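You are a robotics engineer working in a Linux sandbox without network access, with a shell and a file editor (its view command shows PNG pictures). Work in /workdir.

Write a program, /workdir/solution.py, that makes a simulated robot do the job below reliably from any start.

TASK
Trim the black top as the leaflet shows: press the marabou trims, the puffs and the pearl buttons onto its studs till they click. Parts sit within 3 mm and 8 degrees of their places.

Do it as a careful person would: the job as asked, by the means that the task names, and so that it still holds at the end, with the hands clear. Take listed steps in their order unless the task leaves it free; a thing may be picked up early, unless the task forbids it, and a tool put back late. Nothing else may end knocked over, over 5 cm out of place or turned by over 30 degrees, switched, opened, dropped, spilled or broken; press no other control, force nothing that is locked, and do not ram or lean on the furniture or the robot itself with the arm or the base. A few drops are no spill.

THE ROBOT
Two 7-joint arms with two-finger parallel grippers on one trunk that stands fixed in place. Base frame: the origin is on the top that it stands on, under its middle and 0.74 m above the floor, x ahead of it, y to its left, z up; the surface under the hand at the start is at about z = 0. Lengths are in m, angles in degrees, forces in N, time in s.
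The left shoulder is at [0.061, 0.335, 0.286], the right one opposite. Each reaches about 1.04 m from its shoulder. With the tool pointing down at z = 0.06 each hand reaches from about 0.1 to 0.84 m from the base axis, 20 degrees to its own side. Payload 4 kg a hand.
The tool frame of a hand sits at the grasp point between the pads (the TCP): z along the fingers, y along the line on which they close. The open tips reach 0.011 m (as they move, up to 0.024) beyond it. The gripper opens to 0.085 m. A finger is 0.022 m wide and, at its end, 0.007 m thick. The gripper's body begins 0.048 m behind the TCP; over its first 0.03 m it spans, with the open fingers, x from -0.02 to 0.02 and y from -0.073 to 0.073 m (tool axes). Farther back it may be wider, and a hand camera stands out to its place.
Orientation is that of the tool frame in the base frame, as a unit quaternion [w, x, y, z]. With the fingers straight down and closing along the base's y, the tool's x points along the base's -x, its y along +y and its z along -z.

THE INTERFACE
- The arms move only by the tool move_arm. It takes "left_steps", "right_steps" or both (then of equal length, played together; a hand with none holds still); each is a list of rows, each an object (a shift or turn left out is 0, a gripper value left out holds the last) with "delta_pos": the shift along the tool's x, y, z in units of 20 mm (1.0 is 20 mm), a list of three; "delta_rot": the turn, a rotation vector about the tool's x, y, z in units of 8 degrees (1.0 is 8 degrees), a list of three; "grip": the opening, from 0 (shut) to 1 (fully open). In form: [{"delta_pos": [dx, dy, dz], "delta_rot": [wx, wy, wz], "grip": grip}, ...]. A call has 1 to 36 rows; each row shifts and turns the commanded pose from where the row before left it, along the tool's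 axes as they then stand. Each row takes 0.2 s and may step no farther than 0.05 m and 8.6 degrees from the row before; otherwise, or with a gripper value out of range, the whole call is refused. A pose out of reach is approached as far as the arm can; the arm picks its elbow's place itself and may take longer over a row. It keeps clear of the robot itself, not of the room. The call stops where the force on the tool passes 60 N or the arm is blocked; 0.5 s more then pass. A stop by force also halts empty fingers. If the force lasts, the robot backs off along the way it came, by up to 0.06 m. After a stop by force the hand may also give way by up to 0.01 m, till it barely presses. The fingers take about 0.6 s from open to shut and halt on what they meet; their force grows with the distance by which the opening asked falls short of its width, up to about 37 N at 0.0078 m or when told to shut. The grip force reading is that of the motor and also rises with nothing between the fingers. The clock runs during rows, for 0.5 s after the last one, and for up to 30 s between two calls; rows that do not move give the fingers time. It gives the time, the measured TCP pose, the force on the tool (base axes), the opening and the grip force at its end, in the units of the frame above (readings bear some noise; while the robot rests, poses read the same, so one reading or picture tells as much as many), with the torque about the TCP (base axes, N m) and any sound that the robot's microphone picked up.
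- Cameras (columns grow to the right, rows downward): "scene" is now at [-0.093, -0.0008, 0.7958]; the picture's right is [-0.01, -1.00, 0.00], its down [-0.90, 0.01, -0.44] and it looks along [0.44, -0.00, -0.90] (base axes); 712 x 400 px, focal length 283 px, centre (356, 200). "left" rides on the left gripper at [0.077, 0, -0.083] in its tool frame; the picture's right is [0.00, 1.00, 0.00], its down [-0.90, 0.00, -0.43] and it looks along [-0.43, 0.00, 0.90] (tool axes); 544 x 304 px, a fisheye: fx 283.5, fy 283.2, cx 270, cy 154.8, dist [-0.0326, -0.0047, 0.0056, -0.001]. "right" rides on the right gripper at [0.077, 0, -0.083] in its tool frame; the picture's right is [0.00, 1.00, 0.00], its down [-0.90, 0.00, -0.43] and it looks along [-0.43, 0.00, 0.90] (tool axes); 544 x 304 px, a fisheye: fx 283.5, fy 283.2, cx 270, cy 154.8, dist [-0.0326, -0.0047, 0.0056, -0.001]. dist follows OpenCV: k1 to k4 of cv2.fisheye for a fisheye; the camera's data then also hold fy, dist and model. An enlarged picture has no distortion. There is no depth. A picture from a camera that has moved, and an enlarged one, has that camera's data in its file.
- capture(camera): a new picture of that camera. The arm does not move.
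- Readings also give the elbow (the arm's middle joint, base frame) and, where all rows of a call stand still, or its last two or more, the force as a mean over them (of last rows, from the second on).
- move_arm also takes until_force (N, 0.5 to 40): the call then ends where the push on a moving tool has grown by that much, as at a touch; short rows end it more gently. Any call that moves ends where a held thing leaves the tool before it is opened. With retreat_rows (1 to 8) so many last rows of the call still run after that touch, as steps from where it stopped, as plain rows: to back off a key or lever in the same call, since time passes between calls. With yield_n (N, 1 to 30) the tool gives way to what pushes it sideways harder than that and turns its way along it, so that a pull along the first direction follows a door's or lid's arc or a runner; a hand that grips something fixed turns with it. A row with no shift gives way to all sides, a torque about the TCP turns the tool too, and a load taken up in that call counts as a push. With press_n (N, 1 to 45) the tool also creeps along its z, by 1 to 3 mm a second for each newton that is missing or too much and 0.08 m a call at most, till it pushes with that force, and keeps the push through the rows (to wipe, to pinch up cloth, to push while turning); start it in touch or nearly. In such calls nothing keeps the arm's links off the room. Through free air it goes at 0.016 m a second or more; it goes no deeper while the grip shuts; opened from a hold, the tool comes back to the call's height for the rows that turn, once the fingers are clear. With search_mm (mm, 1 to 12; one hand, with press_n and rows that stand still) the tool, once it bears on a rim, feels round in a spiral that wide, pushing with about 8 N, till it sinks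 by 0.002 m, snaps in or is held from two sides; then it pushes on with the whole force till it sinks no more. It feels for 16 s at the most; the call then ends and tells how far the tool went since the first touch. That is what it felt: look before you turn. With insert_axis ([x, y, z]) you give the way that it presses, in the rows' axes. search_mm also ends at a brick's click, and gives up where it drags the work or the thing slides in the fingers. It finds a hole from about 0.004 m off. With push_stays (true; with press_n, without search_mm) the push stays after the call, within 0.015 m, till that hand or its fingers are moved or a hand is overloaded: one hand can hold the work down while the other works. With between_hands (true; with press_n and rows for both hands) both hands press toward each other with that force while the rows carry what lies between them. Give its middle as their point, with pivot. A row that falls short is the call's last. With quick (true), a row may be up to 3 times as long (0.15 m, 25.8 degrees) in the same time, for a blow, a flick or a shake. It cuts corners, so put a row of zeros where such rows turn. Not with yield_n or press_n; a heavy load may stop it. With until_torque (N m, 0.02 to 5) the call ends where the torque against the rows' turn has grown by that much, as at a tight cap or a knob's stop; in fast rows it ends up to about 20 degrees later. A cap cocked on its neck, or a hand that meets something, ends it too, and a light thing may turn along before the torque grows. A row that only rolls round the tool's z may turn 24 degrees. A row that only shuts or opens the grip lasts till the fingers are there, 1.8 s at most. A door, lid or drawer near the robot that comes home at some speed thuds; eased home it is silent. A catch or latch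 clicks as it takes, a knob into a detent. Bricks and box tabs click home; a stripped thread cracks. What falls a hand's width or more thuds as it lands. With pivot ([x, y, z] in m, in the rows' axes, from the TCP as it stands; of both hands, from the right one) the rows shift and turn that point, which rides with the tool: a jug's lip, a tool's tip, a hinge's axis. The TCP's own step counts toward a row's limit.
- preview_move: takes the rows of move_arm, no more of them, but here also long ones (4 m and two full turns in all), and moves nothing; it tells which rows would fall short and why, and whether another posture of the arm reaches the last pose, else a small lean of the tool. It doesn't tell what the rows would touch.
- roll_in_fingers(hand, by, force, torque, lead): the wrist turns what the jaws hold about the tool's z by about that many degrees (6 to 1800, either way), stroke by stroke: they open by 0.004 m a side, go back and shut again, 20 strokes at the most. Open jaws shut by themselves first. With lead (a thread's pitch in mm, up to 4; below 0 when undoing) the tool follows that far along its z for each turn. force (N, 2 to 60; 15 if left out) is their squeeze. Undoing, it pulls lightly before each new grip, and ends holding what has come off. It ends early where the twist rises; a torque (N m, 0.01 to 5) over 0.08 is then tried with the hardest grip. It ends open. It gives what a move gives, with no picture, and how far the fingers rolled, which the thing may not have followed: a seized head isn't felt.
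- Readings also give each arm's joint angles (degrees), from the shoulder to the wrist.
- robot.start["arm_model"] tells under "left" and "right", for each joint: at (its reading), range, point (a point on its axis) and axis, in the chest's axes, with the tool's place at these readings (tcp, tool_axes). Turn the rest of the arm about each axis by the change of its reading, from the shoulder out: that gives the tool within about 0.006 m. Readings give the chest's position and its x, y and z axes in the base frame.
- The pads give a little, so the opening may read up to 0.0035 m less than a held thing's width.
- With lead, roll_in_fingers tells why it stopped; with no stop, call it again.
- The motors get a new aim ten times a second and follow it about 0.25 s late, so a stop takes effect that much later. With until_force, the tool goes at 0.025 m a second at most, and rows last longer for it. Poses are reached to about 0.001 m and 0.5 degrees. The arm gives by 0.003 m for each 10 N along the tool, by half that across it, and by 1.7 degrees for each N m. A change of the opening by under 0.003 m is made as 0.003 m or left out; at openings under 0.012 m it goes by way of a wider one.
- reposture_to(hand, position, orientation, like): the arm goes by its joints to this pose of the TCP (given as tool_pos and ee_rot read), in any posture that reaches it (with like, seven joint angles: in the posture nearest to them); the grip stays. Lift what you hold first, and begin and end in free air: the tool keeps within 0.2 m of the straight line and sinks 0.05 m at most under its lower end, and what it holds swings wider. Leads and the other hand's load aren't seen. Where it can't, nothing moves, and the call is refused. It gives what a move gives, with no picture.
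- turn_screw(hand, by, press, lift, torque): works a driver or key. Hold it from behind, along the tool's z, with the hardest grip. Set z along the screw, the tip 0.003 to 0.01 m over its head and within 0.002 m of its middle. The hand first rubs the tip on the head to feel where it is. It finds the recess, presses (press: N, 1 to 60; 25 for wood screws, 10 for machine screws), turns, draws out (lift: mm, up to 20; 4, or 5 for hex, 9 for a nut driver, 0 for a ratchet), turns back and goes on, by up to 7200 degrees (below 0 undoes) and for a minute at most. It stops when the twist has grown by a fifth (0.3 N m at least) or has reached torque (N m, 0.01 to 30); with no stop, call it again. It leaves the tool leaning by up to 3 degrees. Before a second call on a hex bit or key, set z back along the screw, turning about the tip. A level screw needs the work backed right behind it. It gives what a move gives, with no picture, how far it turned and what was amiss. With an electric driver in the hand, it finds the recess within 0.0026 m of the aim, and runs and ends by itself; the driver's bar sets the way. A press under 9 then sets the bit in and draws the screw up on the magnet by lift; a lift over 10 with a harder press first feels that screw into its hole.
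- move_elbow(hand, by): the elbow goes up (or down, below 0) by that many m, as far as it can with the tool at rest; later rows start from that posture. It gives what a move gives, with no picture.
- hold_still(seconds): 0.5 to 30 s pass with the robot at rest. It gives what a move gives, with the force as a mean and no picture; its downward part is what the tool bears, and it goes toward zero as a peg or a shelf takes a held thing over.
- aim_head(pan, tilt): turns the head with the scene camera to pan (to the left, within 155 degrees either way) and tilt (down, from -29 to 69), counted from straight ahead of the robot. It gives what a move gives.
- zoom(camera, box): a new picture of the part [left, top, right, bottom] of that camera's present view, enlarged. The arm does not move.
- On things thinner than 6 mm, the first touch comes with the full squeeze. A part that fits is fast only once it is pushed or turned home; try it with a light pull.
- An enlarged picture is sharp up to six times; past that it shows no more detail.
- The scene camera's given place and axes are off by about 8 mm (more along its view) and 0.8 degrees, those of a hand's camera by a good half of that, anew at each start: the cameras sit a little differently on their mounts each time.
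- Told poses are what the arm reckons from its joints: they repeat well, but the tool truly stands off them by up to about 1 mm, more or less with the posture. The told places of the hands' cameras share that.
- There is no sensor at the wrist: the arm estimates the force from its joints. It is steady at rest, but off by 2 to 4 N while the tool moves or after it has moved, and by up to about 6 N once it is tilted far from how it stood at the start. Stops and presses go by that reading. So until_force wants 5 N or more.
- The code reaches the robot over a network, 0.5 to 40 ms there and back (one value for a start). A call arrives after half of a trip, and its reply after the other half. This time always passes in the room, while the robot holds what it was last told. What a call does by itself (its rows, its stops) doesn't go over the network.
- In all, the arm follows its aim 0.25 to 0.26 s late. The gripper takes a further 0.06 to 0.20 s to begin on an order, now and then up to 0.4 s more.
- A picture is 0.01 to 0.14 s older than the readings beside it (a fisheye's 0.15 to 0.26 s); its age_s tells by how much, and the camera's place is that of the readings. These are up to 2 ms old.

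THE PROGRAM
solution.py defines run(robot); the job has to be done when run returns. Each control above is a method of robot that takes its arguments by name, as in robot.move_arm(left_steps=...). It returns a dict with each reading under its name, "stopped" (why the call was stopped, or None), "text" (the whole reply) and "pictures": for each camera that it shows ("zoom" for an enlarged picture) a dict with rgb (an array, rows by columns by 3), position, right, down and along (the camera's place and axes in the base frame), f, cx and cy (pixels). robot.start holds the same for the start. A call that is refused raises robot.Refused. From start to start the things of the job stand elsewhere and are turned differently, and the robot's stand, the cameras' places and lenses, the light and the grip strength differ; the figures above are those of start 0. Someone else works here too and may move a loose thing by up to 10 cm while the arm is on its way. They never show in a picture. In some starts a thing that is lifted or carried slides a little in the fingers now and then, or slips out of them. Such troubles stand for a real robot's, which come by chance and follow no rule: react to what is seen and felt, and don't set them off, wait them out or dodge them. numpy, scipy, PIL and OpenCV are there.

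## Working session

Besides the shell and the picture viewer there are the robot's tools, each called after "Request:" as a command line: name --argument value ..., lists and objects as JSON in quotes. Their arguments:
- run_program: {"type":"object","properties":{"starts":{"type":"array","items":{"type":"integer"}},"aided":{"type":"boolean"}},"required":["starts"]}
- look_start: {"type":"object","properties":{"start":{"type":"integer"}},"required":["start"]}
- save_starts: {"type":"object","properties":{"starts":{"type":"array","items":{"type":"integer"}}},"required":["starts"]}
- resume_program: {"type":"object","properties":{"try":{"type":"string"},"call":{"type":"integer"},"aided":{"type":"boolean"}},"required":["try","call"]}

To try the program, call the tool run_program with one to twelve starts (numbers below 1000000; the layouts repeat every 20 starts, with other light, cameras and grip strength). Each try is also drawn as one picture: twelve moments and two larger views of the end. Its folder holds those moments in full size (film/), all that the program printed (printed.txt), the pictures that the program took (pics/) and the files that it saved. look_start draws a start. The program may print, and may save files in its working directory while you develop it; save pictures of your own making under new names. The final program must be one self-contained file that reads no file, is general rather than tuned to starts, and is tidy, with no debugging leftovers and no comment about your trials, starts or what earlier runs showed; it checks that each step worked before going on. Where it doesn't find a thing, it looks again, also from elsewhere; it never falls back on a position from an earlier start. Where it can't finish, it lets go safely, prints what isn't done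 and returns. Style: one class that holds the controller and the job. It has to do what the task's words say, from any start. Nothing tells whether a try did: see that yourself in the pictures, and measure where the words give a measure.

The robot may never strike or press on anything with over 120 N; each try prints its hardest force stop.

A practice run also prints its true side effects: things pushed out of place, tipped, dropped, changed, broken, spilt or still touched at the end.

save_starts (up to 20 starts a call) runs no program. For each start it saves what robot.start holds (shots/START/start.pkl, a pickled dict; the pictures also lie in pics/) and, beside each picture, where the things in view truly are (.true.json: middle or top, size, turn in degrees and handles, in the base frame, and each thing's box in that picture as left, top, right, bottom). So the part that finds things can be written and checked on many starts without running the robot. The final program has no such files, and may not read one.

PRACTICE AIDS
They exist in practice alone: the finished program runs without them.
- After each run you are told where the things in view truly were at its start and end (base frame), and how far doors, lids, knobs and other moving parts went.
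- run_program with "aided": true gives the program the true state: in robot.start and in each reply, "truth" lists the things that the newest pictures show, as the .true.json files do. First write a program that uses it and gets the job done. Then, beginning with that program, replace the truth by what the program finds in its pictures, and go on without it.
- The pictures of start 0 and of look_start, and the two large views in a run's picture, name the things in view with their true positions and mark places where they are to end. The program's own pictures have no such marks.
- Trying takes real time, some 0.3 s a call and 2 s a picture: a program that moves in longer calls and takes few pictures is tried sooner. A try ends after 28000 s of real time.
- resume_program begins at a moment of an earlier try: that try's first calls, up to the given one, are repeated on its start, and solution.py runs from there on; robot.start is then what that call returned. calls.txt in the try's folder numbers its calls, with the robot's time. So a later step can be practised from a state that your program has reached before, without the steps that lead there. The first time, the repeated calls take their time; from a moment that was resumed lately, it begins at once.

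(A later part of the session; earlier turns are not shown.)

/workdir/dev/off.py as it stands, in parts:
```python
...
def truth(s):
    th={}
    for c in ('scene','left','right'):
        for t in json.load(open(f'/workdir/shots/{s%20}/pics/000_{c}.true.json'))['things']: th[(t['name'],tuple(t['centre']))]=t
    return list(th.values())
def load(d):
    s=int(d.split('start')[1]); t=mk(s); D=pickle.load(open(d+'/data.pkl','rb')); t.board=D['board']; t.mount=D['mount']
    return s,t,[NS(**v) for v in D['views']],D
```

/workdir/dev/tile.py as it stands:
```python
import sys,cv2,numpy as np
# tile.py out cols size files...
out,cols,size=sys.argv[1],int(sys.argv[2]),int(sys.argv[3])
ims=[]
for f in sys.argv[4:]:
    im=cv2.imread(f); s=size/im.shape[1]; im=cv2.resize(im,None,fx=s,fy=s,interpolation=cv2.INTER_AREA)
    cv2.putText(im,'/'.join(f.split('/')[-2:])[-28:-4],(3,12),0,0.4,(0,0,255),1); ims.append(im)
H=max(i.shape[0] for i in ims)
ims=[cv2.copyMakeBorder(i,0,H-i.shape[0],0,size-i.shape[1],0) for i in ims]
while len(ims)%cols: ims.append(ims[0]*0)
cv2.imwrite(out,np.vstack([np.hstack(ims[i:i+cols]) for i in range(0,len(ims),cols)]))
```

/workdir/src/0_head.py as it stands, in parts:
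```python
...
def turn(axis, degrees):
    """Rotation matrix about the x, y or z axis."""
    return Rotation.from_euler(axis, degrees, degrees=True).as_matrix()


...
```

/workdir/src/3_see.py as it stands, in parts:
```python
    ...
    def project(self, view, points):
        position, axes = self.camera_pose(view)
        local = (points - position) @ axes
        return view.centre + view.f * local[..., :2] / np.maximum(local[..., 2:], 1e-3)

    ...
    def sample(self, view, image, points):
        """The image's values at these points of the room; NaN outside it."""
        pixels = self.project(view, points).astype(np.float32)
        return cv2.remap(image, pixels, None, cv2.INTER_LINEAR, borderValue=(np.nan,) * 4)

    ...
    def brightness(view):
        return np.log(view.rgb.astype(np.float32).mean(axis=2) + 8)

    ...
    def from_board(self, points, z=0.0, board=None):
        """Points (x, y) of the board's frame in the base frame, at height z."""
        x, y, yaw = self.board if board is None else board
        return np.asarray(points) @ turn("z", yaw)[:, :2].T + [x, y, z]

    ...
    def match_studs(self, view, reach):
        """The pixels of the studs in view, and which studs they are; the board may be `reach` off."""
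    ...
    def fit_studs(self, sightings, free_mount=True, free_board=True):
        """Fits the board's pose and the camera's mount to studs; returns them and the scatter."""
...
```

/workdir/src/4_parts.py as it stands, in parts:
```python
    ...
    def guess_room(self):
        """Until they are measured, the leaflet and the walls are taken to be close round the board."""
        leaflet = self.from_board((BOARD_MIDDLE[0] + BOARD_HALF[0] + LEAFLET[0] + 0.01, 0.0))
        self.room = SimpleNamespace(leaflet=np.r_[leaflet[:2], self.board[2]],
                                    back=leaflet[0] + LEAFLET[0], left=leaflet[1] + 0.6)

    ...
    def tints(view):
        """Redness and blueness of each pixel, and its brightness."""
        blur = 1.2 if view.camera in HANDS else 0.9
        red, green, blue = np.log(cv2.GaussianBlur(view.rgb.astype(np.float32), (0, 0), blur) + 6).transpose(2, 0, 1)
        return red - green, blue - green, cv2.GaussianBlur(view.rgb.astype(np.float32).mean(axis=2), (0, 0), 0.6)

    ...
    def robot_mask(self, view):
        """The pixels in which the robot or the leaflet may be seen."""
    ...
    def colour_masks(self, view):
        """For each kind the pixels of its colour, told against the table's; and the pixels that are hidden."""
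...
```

```bash
cd /workdir && cat src/4_parts.py; cat dev/off.py dev/t3.py dev/t2.py dev/tail_common.py dev/aid_2.py dev/build.sh
```

```text
    # ------------------------------------------------------------------ the room

    def guess_room(self):
        """Until they are measured, the leaflet and the walls are taken to be close round the board."""
        leaflet = self.from_board((BOARD_MIDDLE[0] + BOARD_HALF[0] + LEAFLET[0] + 0.01, 0.0))
        self.room = SimpleNamespace(leaflet=np.r_[leaflet[:2], self.board[2]],
                                    back=leaflet[0] + LEAFLET[0], left=leaflet[1] + 0.6)

    def measure_leaflet(self, view):
        """Fits the light face of the leaflet to the picture by its top and side edges."""
        depth, width, height = LEAFLET
        slope = np.array([depth, 0.0, height])
        sides = [([-depth, side * width, 0] + share * slope, [0, side, 0])
                 for side in (-1, 1) for share in np.linspace(0.1, 0.95, 14)]
        ridge = [([0, y, height], slope / np.linalg.norm(slope)) for y in np.linspace(-width, width, 20)]
        edge, outward = (np.array(column, float) for column in zip(*sides, *ridge))
        bright = cv2.GaussianBlur(self.brightness(view), (0, 0), 1.0)
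        x, y, yaw = self.room.leaflet
        shifts = np.array(list(itertools.product(np.arange(-0.03, 0.04, 0.002), np.arange(-0.06, 0.06, 0.002), [0])))
        best = (0.0, self.room.leaflet)
        for twist in yaw + np.arange(-6, 7):
            inner, outer = (self.sample(view, bright, (edge + step * outward) @ turn("z", twist).T
                                        + [x, y, 0] + shifts[:, None]) for step in (-0.002, 0.002))
            score = np.clip(np.nan_to_num(inner - outer), -0.05, 0.2).mean(axis=1)
            if score.max() > best[0]:
                best = (score.max(), np.r_[shifts[score.argmax(), :2] + [x, y], twist])
        self.room.leaflet = best[1]

    def measure_walls(self, views):
        """The walls stand where the table's colour ends, behind the leaflet and to the left."""
        x, y, _ = self.room.leaflet
        across = np.arange(0.26, 0.55, 0.005)
        scans = {"back": (x + np.arange(0.03, 0.2, 0.002), np.r_[y - across, y + across], (0, 1, 2)),
                 "left": (y + np.arange(0.45, 0.8, 0.002), np.arange(x - 0.4, x + 0.05, 0.005), (1, 0, 2))}
        for wall, (out, along, order) in scans.items():
            grid = np.stack(np.meshgrid(out, along, [0.0], indexing="ij"), axis=-1)[:, :, 0][..., order]
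            tints = []
            for view in views:
                tint = self.tints(view)[1]
                tint[self.robot_mask(view)] = np.nan
                tints.append(self.sample(view, tint, grid))
            tint = np.hstack(tints)
            rise = tint[6:] - tint[:-6]
            rise = np.clip(np.nan_to_num(rise), -0.15, 0.15).sum(axis=1) / np.maximum(np.isfinite(rise).sum(axis=1), 20)
            if rise.max() > 0.03:
                top = np.maximum(rise - 0.7 * rise.max(), 0) * (np.abs(np.arange(len(rise)) - rise.argmax()) < 8)
                setattr(self.room, wall, np.average(out[3:-3], weights=top))

    def measure_room(self):
        """With both arms at rest: fits the head's camera to the studs, then finds leaflet and walls."""
        self.call("aim_head", pan=float(heading(self.board[:2] - self.scene_view.position[:2]) / 2), tilt=62)
        self.scene_view = self.look("scene")
        view = self.scene_look(np.vstack([self.from_board(STUDS * 1.4, STUD_Z),
                                          self.from_board([(0.3, 0.3), (0.3, -0.3)], 0.3)]))
        pixels, which = self.match_studs(view, 0.04)
        if len(which) >= 9:
            self.mount["scene"] = self.fit_studs([(view, pixels, which)], free_board=False)[0]
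        self.measure_leaflet(view)
        views = self.table_views()
        self.measure_walls(views)
        return views

    def table_views(self):
        """Enlarged pictures from the head of the table's two halves."""
        return [self.scene_look(self.from_board([(x, side * y) for x in (-0.32, 0.42) for y in (-0.03, 0.68)]))
                for side in (1, -1)]

    # ------------------------------------------------------------------ the parts

    @staticmethod
    def tints(view):
        """Redness and blueness of each pixel, and its brightness."""
        blur = 1.2 if view.camera in HANDS else 0.9
        red, green, blue = np.log(cv2.GaussianBlur(view.rgb.astype(np.float32), (0, 0), blur) + 6).transpose(2, 0, 1)
        return red - green, blue - green, cv2.GaussianBlur(view.rgb.astype(np.float32).mean(axis=2), (0, 0), 0.6)

    def finger_blocks(self, pos, rot, gap):
        """Convex blocks that cover the fingers and the palm, as the hand's own camera sees them."""
        half = gap / 2
        shapes = [[(0.012, half, half + 0.009, 0.025), (0.012, half - 0.001, half + 0.012, -0.016)],
                  [(0.008, half + 0.004, half + 0.016, 0.016), (0.015, half + 0.002, half + 0.032, -0.012)],
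                  [(0.02, half + 0.002, half + 0.042, -0.014), (0.021, 0.012, 0.078, -0.05)],
                  [(0.022, 0.0, 0.078, -0.047), (0.04, 0.0, 0.06, -0.075)]]
        return [np.array([(sign * x, side * y, z) for x, near, far, z in shape for y in (near, far) for sign in (-1, 1)])
                @ rot.T + pos for shape in shapes for side in (-1, 1)]

    def robot_mask(self, view):
        """The pixels in which the robot or the leaflet may be seen."""
        mask = np.zeros(view.rgb.shape[:2], np.uint8)
        position, axes = self.camera_pose(view)
        x, y, yaw = self.room.leaflet
        tent = [(a, b, 0) for a in (-1.06, 1.06) for b in (-1.02, 1.02)] + [(0, b, 1.03) for b in (-1.02, 1.02)]
        blocks = [(tent * LEAFLET) @ turn("z", yaw).T + [x, y, 0]]
        corners = np.array([(np.cos(a), np.sin(a), z) for a in np.arange(12) * np.pi / 6 for z in (-1, 1)])
        blocks += [np.vstack([a + corners * radius * [1, 1, 0], b + corners * radius * [1, 1, 0]])
                   for a, b, radius in MAST[:1 + (view.camera != "scene")]]
        balls = []
        for hand, (pos, rot, gap) in view.tools.items():
            blocks.append(self.arms[hand].shoulder * [1, 1, 0.5] + corners * [0.053, 0.053, 0.143])
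            balls += self.arm_balls(hand, view.joints[hand])
            if hand == view.camera:
                blocks += self.finger_blocks(pos, rot, gap)
            else:
                balls.append(self.hand_balls(pos, rot, gap) + [0, 0, 0, 0.01])
        for ball in np.vstack(balls):
            ray = (ball[:3] - position) / np.linalg.norm(ball[:3] - position)
            square = Rotation.align_vectors([ray], [UP])[0].as_matrix()
            blocks.append(ball[:3] + (corners[::2] * [1, 1, 0]) @ square.T * ball[3] * 1.1)
        for block in blocks:
            depth = (block - position) @ axes[:, 2] - 0.02
            ahead, behind = block[depth > 0], block[depth <= 0]
            if len(ahead):
                share = depth[depth > 0][:, None] / (depth[depth > 0][:, None] - depth[depth <= 0])
                cuts = ahead[:, None] + share[..., None] * (behind - ahead[:, None])
                pixels = self.project(view, np.vstack([ahead, cuts.reshape(-1, 3)]))
                cv2.fillConvexPoly(mask, cv2.convexHull(np.clip(pixels, -2e4, 2e4).round().astype(np.int32)), 1)
        return mask > 0

    def off_board(self, points, middle=BOARD_MIDDLE, half=BOARD_HALF):
        """How far these points lie outside the board, seen from above."""
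        return np.max(np.abs(self.to_board(points)[..., :2] - middle) - half, axis=-1)

    def colour_masks(self, view):
        """For each kind the pixels of its colour, told against the table's; and the pixels that are hidden."""
        red, blue, bright = self.tints(view)
        hidden = self.robot_mask(view)
        pixels = np.indices(bright.shape)[::-1].transpose(1, 2, 0)
        spots = self.on_level(view, pixels, 0.0)
        inside = ((spots[..., 0] < self.room.back + 0.012) & (spots[..., 1] < self.room.left + 0.012)
                  & (np.linalg.norm(spots[..., :2] - self.board[:2], axis=-1) < 0.8))
        cloth = self.off_board(self.on_level(view, pixels, BOARD_Z), TOP_MIDDLE, TOP_HALF) < 0.004
        bare = inside & ~hidden & ~cloth & (np.abs(spots[..., 1] - self.board[1]) < 0.58)
        bare &= bright > 0.6 * np.percentile(bright[bare], 80) if bare.any() else False
        if bare.sum() > 0.03 * bare.size or view.camera not in self.table_tint:
            self.table_tint[view.camera] = [np.median(channel[bare]) for channel in (red, blue, bright)]
        table_red, table_blue, table_bright = self.table_tint[view.camera]
        red, blue, bright = red - table_red, blue - table_blue, bright / table_bright
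        masks = {"button": (blue < -0.22) & (red > 0.02) & (bright > 0.1),
                 "white trim": (blue > 0.085) & (red < 0.08) & (bright > 0.48),
                 "black trim": (bright < 0.36) & (red < 0.12) & (blue > -0.1),
                 "puff": (red > 0.22) & (blue > 0.12)}
        return masks, hidden | ~inside

    @staticmethod
    def shape_points(kind):
        """Points on a part's convex shape, in its own frame: x along it, z up from its foot."""
        shape = KINDS[kind]
        angles = np.radians(np.arange(7.5, 360, 15))
        return np.array([(radius * np.cos(a) + np.sign(np.cos(a)) * shape.half, radius * np.sin(a), z)
                         for radius, z in shape.outline for a in angles])

    def fit_part(self, view, kind, blob, hidden, z):
        """The pose at height z whose outline matches a blob, and how well it does."""
        pixels = np.argwhere(blob)[:, ::-1]
        hull = cv2.convexHull(pixels.astype(np.float32))[:, 0]
        flat = self.on_level(view, hull, z + KINDS[kind].waist)
        middle, (length, width), angle = cv2.minAreaRect(flat[:, :2].astype(np.float32))
        guess = np.r_[middle, np.radians(angle + 90 * (width > length))]
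        angles = np.radians(np.arange(0, 360, 10))
        ways = np.column_stack([np.cos(angles), np.sin(angles)])
        outermost = hull[(hull @ ways.T).argmax(axis=0)]
        free = ~ndimage.binary_dilation(hidden, iterations=3, border_value=1)[tuple(outermost[:, ::-1].astype(int).T)]
        if free.sum() < 12:
            return None
        ways, extent = ways[free], (outermost * ways).sum(axis=1)[free] + 0.5
        shape = self.shape_points(kind)
        pixel = np.linalg.norm(flat.mean(axis=0) - view.position) / view.f

        def misses(x):
            points = shape @ cv2.Rodrigues(UP * x[2])[0].T + [x[0], x[1], z]
            return np.r_[((self.project(view, points) @ ways.T).max(axis=0) - extent) * pixel, 1e-4 * (x[2] - guess[2])]

        fit = least_squares(misses, guess, loss="soft_l1", f_scale=0.001, x_scale=[1, 1, 20])
        fill = len(pixels) / max(cv2.contourArea(hull), 1)
        return SimpleNamespace(kind=kind, pos=np.r_[fit.x[:2], z], yaw=np.degrees(fit.x[2]) if KINDS[kind].half else 0.0,
                               misfit=np.sqrt(np.mean(fit.fun ** 2)), pixel=pixel, whole=free.mean(), fill=fill)

    def find_parts(self, view):
        """The parts in a picture that lie on the table."""
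        masks, hidden = self.colour_masks(view)
        found = []
        for kind, mask in masks.items():
            mask = (mask & ~hidden).astype(np.uint8)
            if kind == "button":
                mask = cv2.morphologyEx(mask, cv2.MORPH_CLOSE, np.ones((7, 7), np.uint8))
            else:
                mask = cv2.morphologyEx(mask, cv2.MORPH_OPEN, np.ones((3, 3), np.uint8))
            labels, _ = ndimage.label(mask, np.ones((3, 3)))
            shape = KINDS[kind]
            width = 2 * max(radius for radius, _ in shape.outline)
            for index, box in enumerate(ndimage.find_objects(labels), 1):
                middle = self.on_level(view, np.array([(side.start + side.stop) / 2 for side in box[::-1]]), shape.waist)
                size = np.hypot(*labels[box].shape) * np.linalg.norm(middle - view.position) / view.f
                if not 0.5 < size / (width + 2 * shape.half) < 3.0 or self.off_board(middle) < 0:
                    continue
                part = self.fit_part(view, kind, labels == index, hidden, 0.0)
                if part and part.misfit < 0.0012 + part.pixel and (kind == "button" or part.fill > 0.8):
                    found.append(part)
        return found
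import sys,pickle,json,glob,numpy as np,cv2,importlib
from types import SimpleNamespace as NS
src=''.join(open(f).read() for f in sorted(glob.glob('/workdir/src/*.py')))
S=NS(); g={}; exec(compile(src,'src','exec'),g); globals().update({k:v for k,v in g.items() if not k.startswith('__')})
np.set_printoptions(precision=4,suppress=True,linewidth=170)
def mk(s): return TopTrimmer(NS(start=pickle.load(open(f'/workdir/shots/{s%20}/start.pkl','rb')),Refused=ValueError))
def truth(s):
    th={}
    for c in ('scene','left','right'):
        for t in json.load(open(f'/workdir/shots/{s%20}/pics/000_{c}.true.json'))['things']: th[(t['name'],tuple(t['centre']))]=t
    return list(th.values())
def load(d):
    s=int(d.split('start')[1]); t=mk(s); D=pickle.load(open(d+'/data.pkl','rb')); t.board=D['board']; t.mount=D['mount']
    return s,t,[NS(**v) for v in D['views']],D
from off import *
import time
ims=[];err={}
for d in sorted(glob.glob('/workdir/runs/009_*')):
    s,t,V,D=load(d); v=V[-3]
    px,w=t.match_studs(v,0.04); t.mount['scene']=t.fit_studs([(v,px,w)],free_board=False)[0]
    T=truth(s); L=[x for x in T if 'leaf' in x['name']][0]
    t.guess_room(); t.measure_leaflet(v); t.measure_walls(V[-2:])
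    print(s,'leaflet err',((t.room.leaflet[:2]-L['centre'][:2])*1000).round(),round(t.room.leaflet[2]-L['yaw']-90,1),'walls',round(t.room.back-t.board[0],3),round(t.room.left-t.board[1],3),end=' ')
    seen=set(); t0=time.time()
    for i,v in enumerate(V[-2:]+V[1:7]):
        for p in t.find_parts(v):
            c=[x for x in T if x['name'].split()[1]==p.kind.split()[-1]]; k=min(c,key=lambda x:np.linalg.norm(p.pos[:2]-x['centre'][:2])); e=p.pos[:2]-k['centre'][:2]
            if np.linalg.norm(e)>0.012: print('FALSE',i,p.kind,p.pos,round(p.misfit,4),round(p.whole,2),end=' '); continue
            if i<2: seen.add(tuple(k['centre']))
            err.setdefault((v.camera=='scene',p.kind),[]).append([*np.abs(e)*1000,abs(wrap(p.yaw-k['yaw'],180))*('trim' in p.kind),p.misfit*1000,p.pixel*1000])
        if s in(5,14) and i in(0,1,3):
            m,h=t.colour_masks(v); im=v.rgb[...,::-1].copy(); im[h]=im[h]*0.6+[60,0,0]
            for k,c in zip(m,[(0,255,255),(255,255,0),(0,0,255),(255,0,255)]): im[m[k]&~h]=c
            ims.append(cv2.resize(im,(int(im.shape[1]*400/im.shape[0]),400)))
    print('missed',[(x['name'][-4:],x['centre'][:2]) for x in T if tuple(x['centre']) not in seen and x is not L],round(time.time()-t0,1))
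for k,e in sorted(err.items()): print(k,len(e),np.mean(e,0).round(1),np.max(e,0).round(1))
cv2.imwrite('/workdir/v/a.png',np.vstack([np.hstack(ims[:3]),np.hstack(ims[3:])]))
from off import *
ims=[]
for d in sorted(glob.glob('/workdir/runs/009_*')):
    s,t,V,D=load(d); v=V[-3]
    px,w=t.match_studs(v,0.04); m,_,sc=t.fit_studs([(v,px,w)],free_board=False); t.mount['scene']=m
    L=[x for x in truth(s) if 'leaf' in x['name']][0]; R=turn('z',L['yaw']+90); c=np.r_[L['centre'][:2],0]
    a,b=np.meshgrid(np.linspace(1.08,-0.08,230),np.linspace(0.24,-0.24,330),indexing='ij')
    G=np.stack([-0.0965+0.003+a*0.186,b,0.004+a*0.261],-1)@R.T+c
    im=np.nan_to_num(t.sample(v,v.rgb.astype('f4'),G)).astype('u1')[...,::-1].copy()
    for aa in (0,1):
        for bb in (0.21,-0.21): cv2.circle(im,(int((0.24-bb)/0.48*329),int((1.08-aa)/1.16*229)),2,(0,0,255),-1)
    print(s,len(w),round(sc*1000,2),m[:3],np.degrees(m[3:]).round(2)); ims.append(im)
cv2.imwrite('/workdir/v/a.png',np.vstack([np.hstack(ims[:5]),np.hstack(ims[5:])]))

import pickle
def dsave(name,pic,**k):
    cv2.imwrite(name+'.png',pic['rgb'][...,::-1]); pickle.dump({**pic,**k},open(name+'.pkl','wb'))
def js(t,h,tag=''):
    L=t.state; print(tag,L[h+'_tool_pos'],'F',L[h+'_wrist_force'],'T',L[h+'_ft_torque'],'gap',L[h+'_finger_gap'],'t',L['t'],[l[:60] for l in L['text'].split('\n') if not any(l.startswith(k) for k in('left','right','t:','chest','head','stops so'))])
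def tr(r,name,near):
    for t in r.get('truth',[]):
        if name in t['name'] and np.linalg.norm(np.array(t['centre'][:2])-near[:2])<0.05: print('   truth',t['centre'],t['yaw'],t['tilt'],t['foot_top_z'])
def run(robot):
    t=TopTrimmer(robot); np.set_printoptions(precision=4,suppress=True)
    views=[]; ol=t.look
    def look(c,w=None):
        v=ol(c,w); views.append(v); return v
    t.look=look
    t.find_board(); b0=t.board.copy()
    def room(): t.room=SimpleNamespace(leaflet_foot=t.from_board((0.18,0)),leaflet_yaw=t.board[2],back=t.board[0]+0.35,left=t.board[1]+0.62)
    room()
    for h in HANDS: assert t.swing(h,t.rest_posture(h))
    for h in HANDS:
        t.calibrate(h); print(h,t.mount[h][:3]*1000,np.degrees(t.mount[h][3:]),t.board,b0); room()
        assert t.swing(h,t.rest_posture(h))
    t.call('aim_head',pan=float(heading(t.board-[-0.09,0,0]))*0.5,tilt=60)
    t.scene_view=t.look('scene')
    t.scene_look(np.vstack([t.from_board(STUDS*1.4,STUD_Z),t.from_board([(0.38,0.23),(0.38,-0.23)],0.28)]))
    for s in (1,-1): t.scene_look(t.from_board([(x,s*y) for x in(-0.3,0.4) for y in (0.1,0.66)]))
    truth=robot.capture(camera='scene')['truth']+robot.start['truth']
    pickle.dump(dict(views=[vars(v) for v in views],board=t.board,mount=t.mount,truth=truth),open('data.pkl','wb'))
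#!/bin/sh
# build.sh [tail]: solution.py from src (+ an experiment tail)
cd /workdir
if [ -n "$1" ]; then cat src/*.py dev/tail_common.py $1 > solution.py; else cat src/*.py > solution.py; fi
python3 -m py_compile solution.py
```

```bash
cd /workdir/dev && cat > t4.py <<'E'
from off import *
ims=[]
for d in sorted(glob.glob('/workdir/runs/009_*'))[:4]:
    s,t,V,D=load(d); v=V[-3]
    px,w=t.match_studs(v,0.04); m,_,sc=t.fit_studs([(v,px,w)],free_board=False); t.mount['scene']=m
    L=[x for x in truth(s) if 'leaf' in x['name']][0]; R=turn('z',L['yaw']+90); c=np.r_[L['centre'][:2],0]
    print(s,L)
    im=v.rgb[...,::-1].copy()
    B=np.array([(a*.0965,b*.21,z) for a in(-1,0,1) for b in(-1,1) for z in (0,.265)])@R.T+c
    for p,q in zip(t.project(v,B),B): cv2.circle(im,tuple(p.round().astype(int).tolist()),2,(0,0,255) if q[2]>0 else (255,0,0),-1)
    ims.append(im)
cv2.imwrite('/workdir/v/a.png',np.vstack([np.hstack(ims[:2]),np.hstack(ims[2:])]))
E
python3 t4.py
```

```text
0 {'name': 'trimming leaflet', 'centre': [0.594, -0.1, 0.133], 'size': [0.42, 0.193, 0.265], 'yaw': -90.0, 'tilt': 0, 'foot_top_z': [0.0, 0.265], 'box': [303, 114, 578, 367]}
1 {'name': 'trimming leaflet', 'centre': [0.637, 0.229, 0.133], 'size': [0.42, 0.193, 0.265], 'yaw': -88.0, 'tilt': 0, 'foot_top_z': [0.0, 0.265], 'box': [277, 164, 527, 351]}
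11 {'name': 'trimming leaflet', 'centre': [0.639, 0.0, 0.133], 'size': [0.42, 0.193, 0.265], 'yaw': -91.0, 'tilt': 0, 'foot_top_z': [0.0, 0.265], 'box': [286, 124, 575, 365]}
12 {'name': 'trimming leaflet', 'centre': [0.643, 0.004, 0.133], 'size': [0.42, 0.193, 0.265], 'yaw': -92.0, 'tilt': 0, 'foot_top_z': [0.0, 0.265], 'box': [223, 166, 547, 411]}
```

View /workdir/v/a.png

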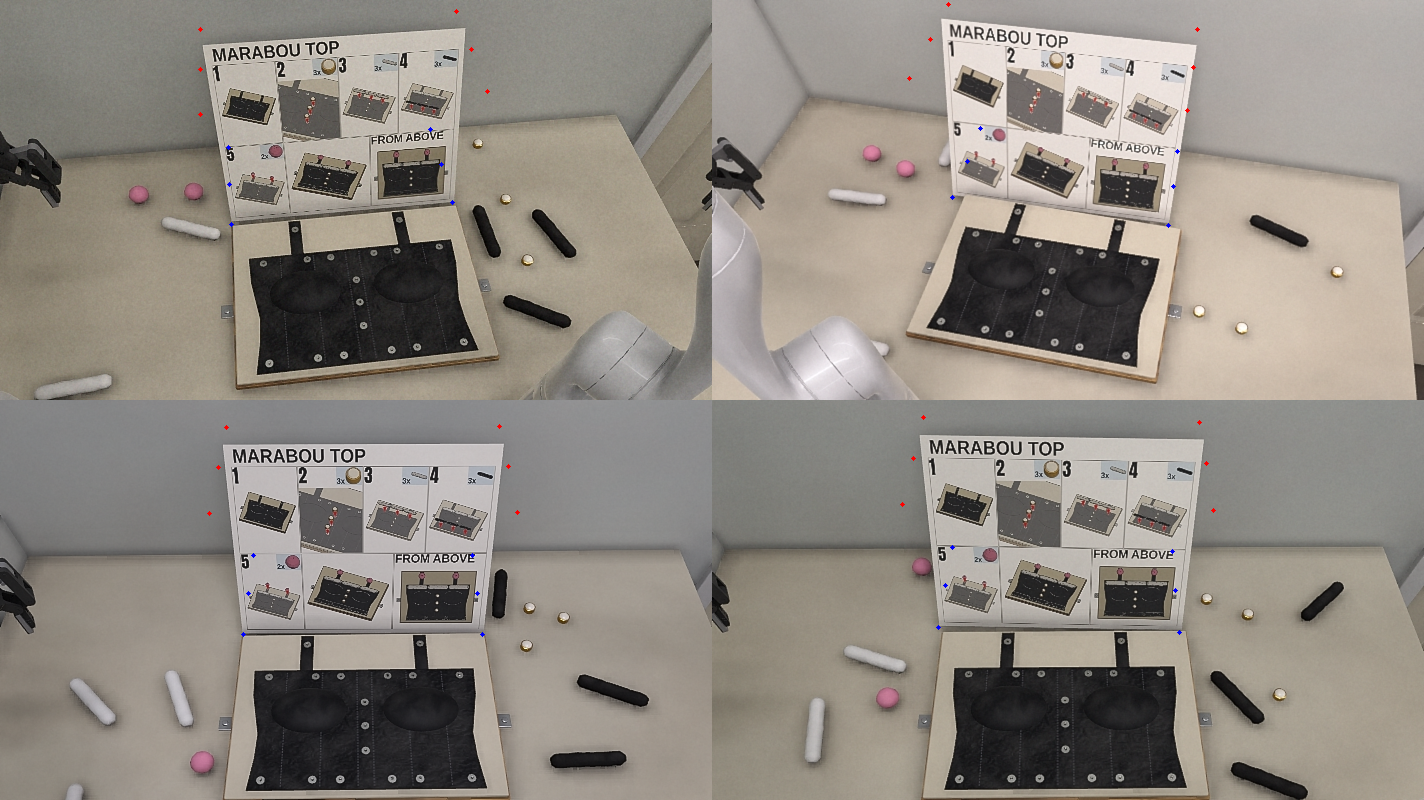

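```bash
cd /workdir/dev && cat > t4.py <<'E'
from off import *
data=[]
for d in sorted(glob.glob('/workdir/runs/009_*')):
    s,t,V,D=load(d); v=V[-3]
    px,w=t.match_studs(v,0.04); m,_,sc=t.fit_studs([(v,px,w)],free_board=False); t.mount['scene']=m
    L=[x for x in truth(s) if 'leaf' in x['name']][0]; R=turn('z',L['yaw']+90); c=np.r_[L['centre'][:2],0]
    br=cv2.GaussianBlur(t.brightness(v),(0,0),1.0)
    best=[]
    for rx in np.arange(0.02,0.09,0.002):
        P=np.array([[(rx,y,.265) for y in np.linspace(-.2,.2,20)]]); o=np.array([.5,0,.866])*.002
        sc=np.mean(t.sample(v,br,(P-o)@R.T+c)-t.sample(v,br,(P+o)@R.T+c)); best.append((sc,rx))
    print(s,np.round(max(best),3))
E
python3 t4.py
cat > t5.py <<'E'
from off import *
rows=[]
for d in sorted(glob.glob('/workdir/runs/009_*')):
    s,t,V,D=load(d); v=V[-3]
    px,w=t.match_studs(v,0.04); m,_,sc=t.fit_studs([(v,px,w)],free_board=False); t.mount['scene']=m
    t.guess_room(); row=[]
    for name,vv in (('white',V[-2]),('button',V[-1])):
        red,blue,bright=t.tints(vv); h=t.robot_mask(vv); t.colour_masks(vv); tr_,tb,tv=t.table_tint['scene']
        n=0
        for x in truth(s):
            if name=='white' and not('trim' in x['name'] and x['centre'][1]>t.board[1]) or name=='button' and 'button' not in x['name']: continue
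            p=t.project(vv,np.array(x['centre'])).round().astype(int); r=32 if name=='white' else 16
            if not(r<p[0]<712-r and r<p[1]<400-r) or h[p[1],p[0]] or n>=2: continue
            sl=np.s_[p[1]-r:p[1]+r,p[0]-r:p[0]+r]; n+=1
            g=lambda a,k:np.dstack([np.clip(128+a[sl]*k,0,255).astype('u1')]*3)
            row+=[cv2.resize(a,(100,100),interpolation=cv2.INTER_NEAREST) for a in (vv.rgb[sl][...,::-1],g(blue-tb,600),g(np.log(bright/tv),250))]
            if n==1: print(s,name,np.round([tr_,tb,tv],2),'at',np.round([red[p[1],p[0]]-tr_,blue[p[1],p[0]]-tb,bright[p[1],p[0]]/tv],2),'min blue',(blue[sl]-tb).min().round(2))
    row+=[np.zeros((100,100,3),'u1')]*(12-len(row)); rows.append(np.hstack(row))
cv2.imwrite('/workdir/v/a.png',np.vstack(rows))
E
python3 t5.py
```

```text
0 [0.384 0.054]
1 [0.348 0.056]
11 [0.408 0.054]
12 [0.417 0.056]
14 [0.408 0.054]
17 [0.367 0.056]
2 [0.413 0.054]
3 [0.429 0.056]
5 [0.323 0.056]
7 [0.43  0.056]
0 white [  0.06  -0.12 143.98] at [-0.03  0.08  1.23] min blue -0.03
0 button [  0.06  -0.11 152.61] at [-0.01  0.05  1.32] min blue -0.7
1 white [  0.08  -0.09 176.71] at [-0.03  0.07  1.23] min blue -0.02
1 button [  0.08  -0.09 187.12] at [-0.05  0.06  1.33] min blue -0.21
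11 white [  0.05  -0.06 147.75] at [-0.03  0.09  1.17] min blue -0.02
11 button [  0.05  -0.06 153.27] at [-0.01  0.04  1.3 ] min blue -0.81
12 white [  0.05  -0.1  143.45] at [-0.03  0.09  1.28] min blue -0.02
12 button [  0.05  -0.09 154.28] at [-0.02  0.04  1.36] min blue -0.71
14 white [  0.03  -0.09 161.28] at [-0.03  0.09  1.2 ] min blue -0.02
14 button [  0.03  -0.08 176.92] at [-0.01  0.04  1.38] min blue -0.48
17 white [  0.01  -0.12 158.87] at [-0.03  0.09  1.19] min blue -0.03
17 button [  0.01  -0.11 163.56] at [ 0.   -0.01  1.29] min blue -0.59
2 white [  0.07  -0.11 158.98] at [-0.04  0.09  1.21] min blue -0.03
2 button [  0.07  -0.11 167.53] at [-0.02  0.05  1.36] min blue -0.53
3 white [  0.05  -0.05 145.57] at [-0.04  0.09  1.26] min blue -0.03
3 button [  0.05  -0.05 163.26] at [-0.01  0.03  1.33] min blue -0.62
5 white [  0.03  -0.08 178.71] at [-0.04  0.08  1.24] min blue -0.03
5 button [  0.02  -0.08 188.31] at [-0.02  0.04  1.29] min blue -0.53
7 white [  0.07  -0.12 163.94] at [-0.03  0.09  1.17] min blue -0.02
7 button [  0.07  -0.11 175.37] at [-0.02  0.01  1.31] min blue -0.48
```

View /workdir/v/a.png

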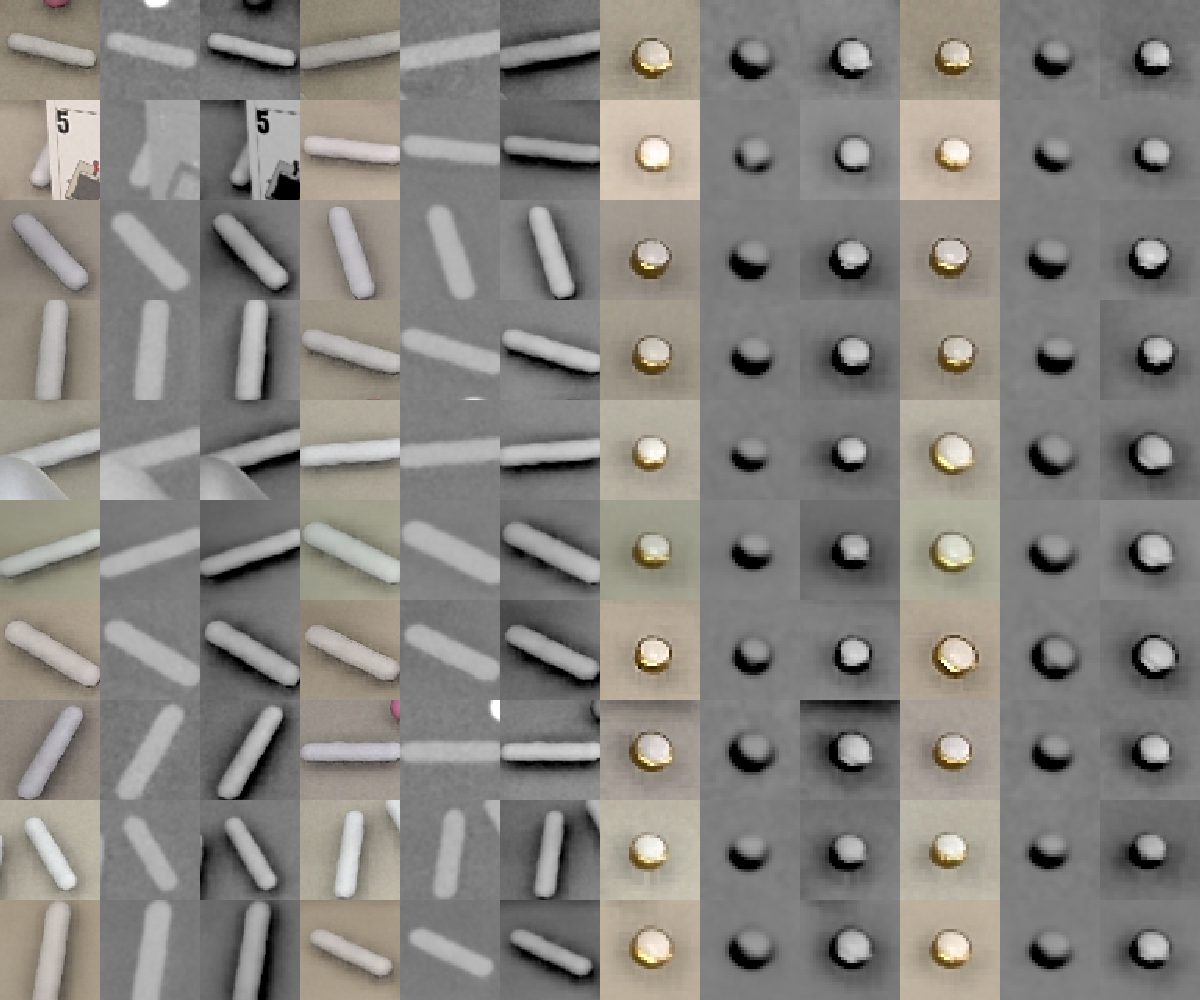

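```bash
cd /workdir; cat dev/aid_1.py | head -60; python3 dev/tile.py v/a.png 4 360 runs/005_start0/b{0,1,2,3}.png runs/008_start0/{k,w,p}{0,1,2,3}.png
```

```text
def run(robot):
    t=TopTrimmer(robot); np.set_printoptions(precision=1,suppress=True)
    t.room=SimpleNamespace(leaflet_foot=np.array([0.4975,-0.1,0]),leaflet_yaw=0,back=0.68,left=0.53)
    def sw(h,p,R):
        q=t.posture(h,np.array(p),R); t0=t.state['t']; ok=t.swing(h,q); print(h,ok,np.degrees(q),np.degrees(t.joints(h)-q),(t.pose(h)[0]-p)*1000,round(t.state['t']-t0,1)); 
    def snap(h,n,box=[120,0,420,304]):
        r=robot.zoom(camera=h,box=box); dsave(n,r['pictures']['zoom'],tp=t.pose(h),truth=r.get('truth')); return r
    sw('left',[0.42,0.33,0.25],pointing_down(0)); print(t.state['text'][-200:])
    sw('right',[0.42,-0.33,0.25],pointing_down(60))
    r=robot.zoom(camera='scene',box=[180,0,540,200]); dsave('hands',r['pictures']['zoom'],state={k:v for k,v in t.state.items() if k!='pictures'})
    def job(h,name,src,yaw,zg,dst,yaw2,g,n,offs):
        src=np.array(src); dst=np.array(dst); R=pointing_down(yaw); R2=pointing_down(yaw2)
        sw(h,np.r_[src,0.13],R); t.set_gap(h,g); snap(h,n+'0')
        t.move(h,np.r_[src,zg+0.02],R); t.move(h,np.r_[src,zg],R,0.01); snap(h,n+'1'); t.set_gap(h,0); js(t,h,'grasp'); tr(snap(h,n+'2'),name,src)
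        t.move(h,np.r_[src,0.085],R); t.move(h,np.r_[dst,0.085],R2); js(t,h,'carried'); print(np.degrees(t.joints(h)))
        t.move(h,np.r_[dst,zg+0.032],R2); tr(snap(h,n+'3'),name,dst)
        for o in offs:
            R3=pointing_down(yaw2+o[2])
            for k in range(2): t.move(h,np.r_[dst+o[:2],zg+0.031],R3,0.005)
            t.move(h,np.r_[dst+o[:2],zg+0.015],R3,0.001,until_force=5); js(t,h,f'-- touch {o}')
            if t.pose(h)[0][2]<zg+0.025: break
        for f in (10,15,20,25,30,35,40,45):
            t.play(h,[{}]*5,press_n=f); js(t,h,f'press {f}')
        tr(snap(h,n+'4'),name,dst)
        t.set_gap(h,g); js(t,h,'open'); t.play(h,[{'delta_pos':[0,0,-1.5]}]*3); tr(snap(h,n+'5'),name,dst)
    job('right','trim',[0.422,-0.353],3,0.028,[0.2063,-0.1003],90,0.038,'k',[(0.004,0,0),(0,0.004,0),(0,0,5),(0,0.003,0),(0,0.002,0),(0,0,0)])
    sw('right',[0.42,-0.40,0.25],pointing_down(0))
    job('left','trim',[0.488,0.183],67,0.028,[0.3895,-0.1003],90,0.038,'w',[(0.003,0,0),(0.002,0,0),(0,0,0)])
    job('left','puff',[0.574,0.28],-90,0.031,[0.4545,-0.005],-90,0.052,'p',[(0.004,0,0),(0.003,0,0),(0.002,0,0),(0,0,0)])
```

View /workdir/v/a.png

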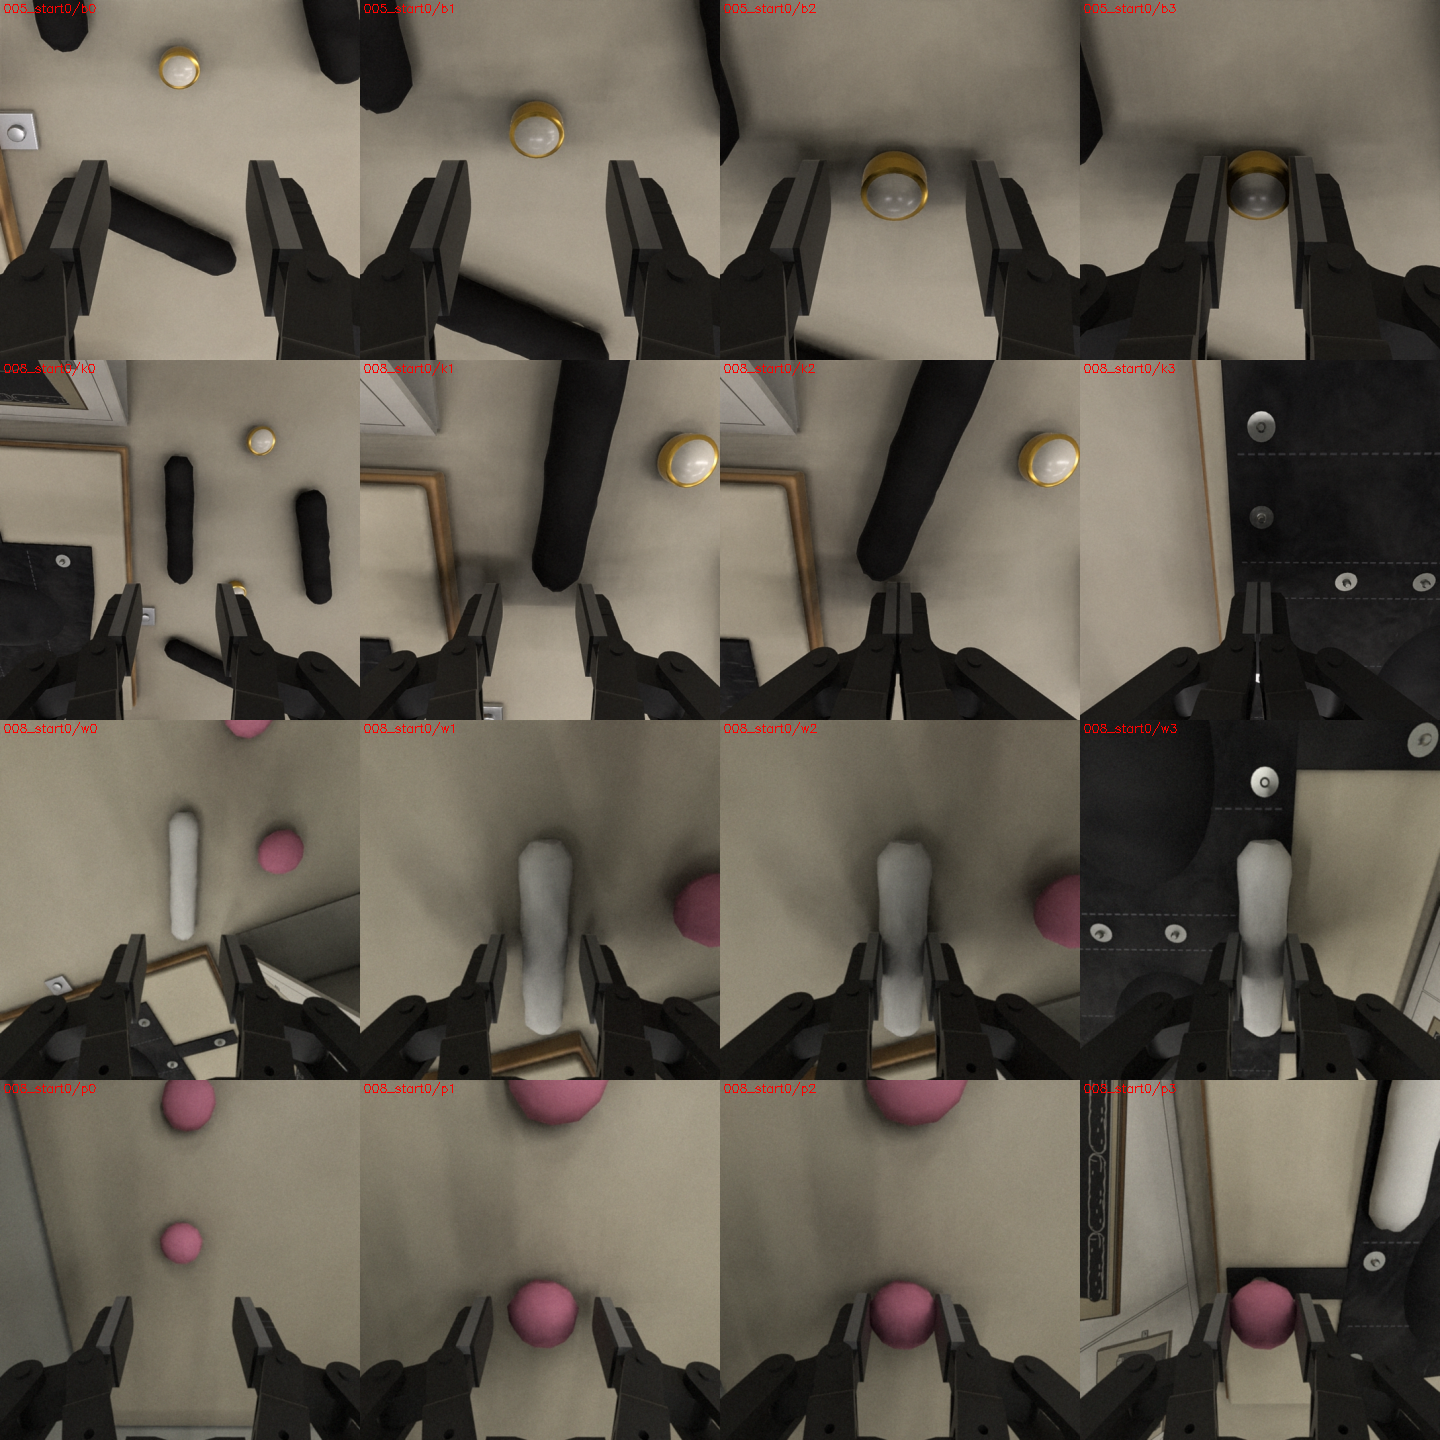

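```bash
cd /workdir/dev && cat > t4.py <<'E'
from off import *
s,t,V,D=load('/workdir/runs/009_start11'); ims=[]
v=V[-3]; px,w=t.match_studs(v,0.04); t.mount['scene']=t.fit_studs([(v,px,w)],free_board=False)[0]
for v,z,g in ((V[2],.0216,0.45),(V[-3],.003,0.8)):
    xs=np.arange(0.2,-0.17,-.0007); ys=np.arange(.25,-.25,-.0007)
    G=t.from_board(np.stack(np.meshgrid(xs,ys,indexing='ij'),-1),z)
    im=(255*(np.nan_to_num(t.sample(v,v.rgb.astype('f4'),G))/255)**g).astype('u1')[...,::-1].copy()
    for x in np.arange(-.15,.2,.05):
        for y in np.arange(-.2,.25,.05): cv2.circle(im,(int((.25-y)/.0007),int((.2-x)/.0007)),1,(0,0,255),-1)
    ims.append(im)
cv2.imwrite('/workdir/v/a.png',np.hstack(ims))
E
python3 t4.py
```

```text
(no output)
```

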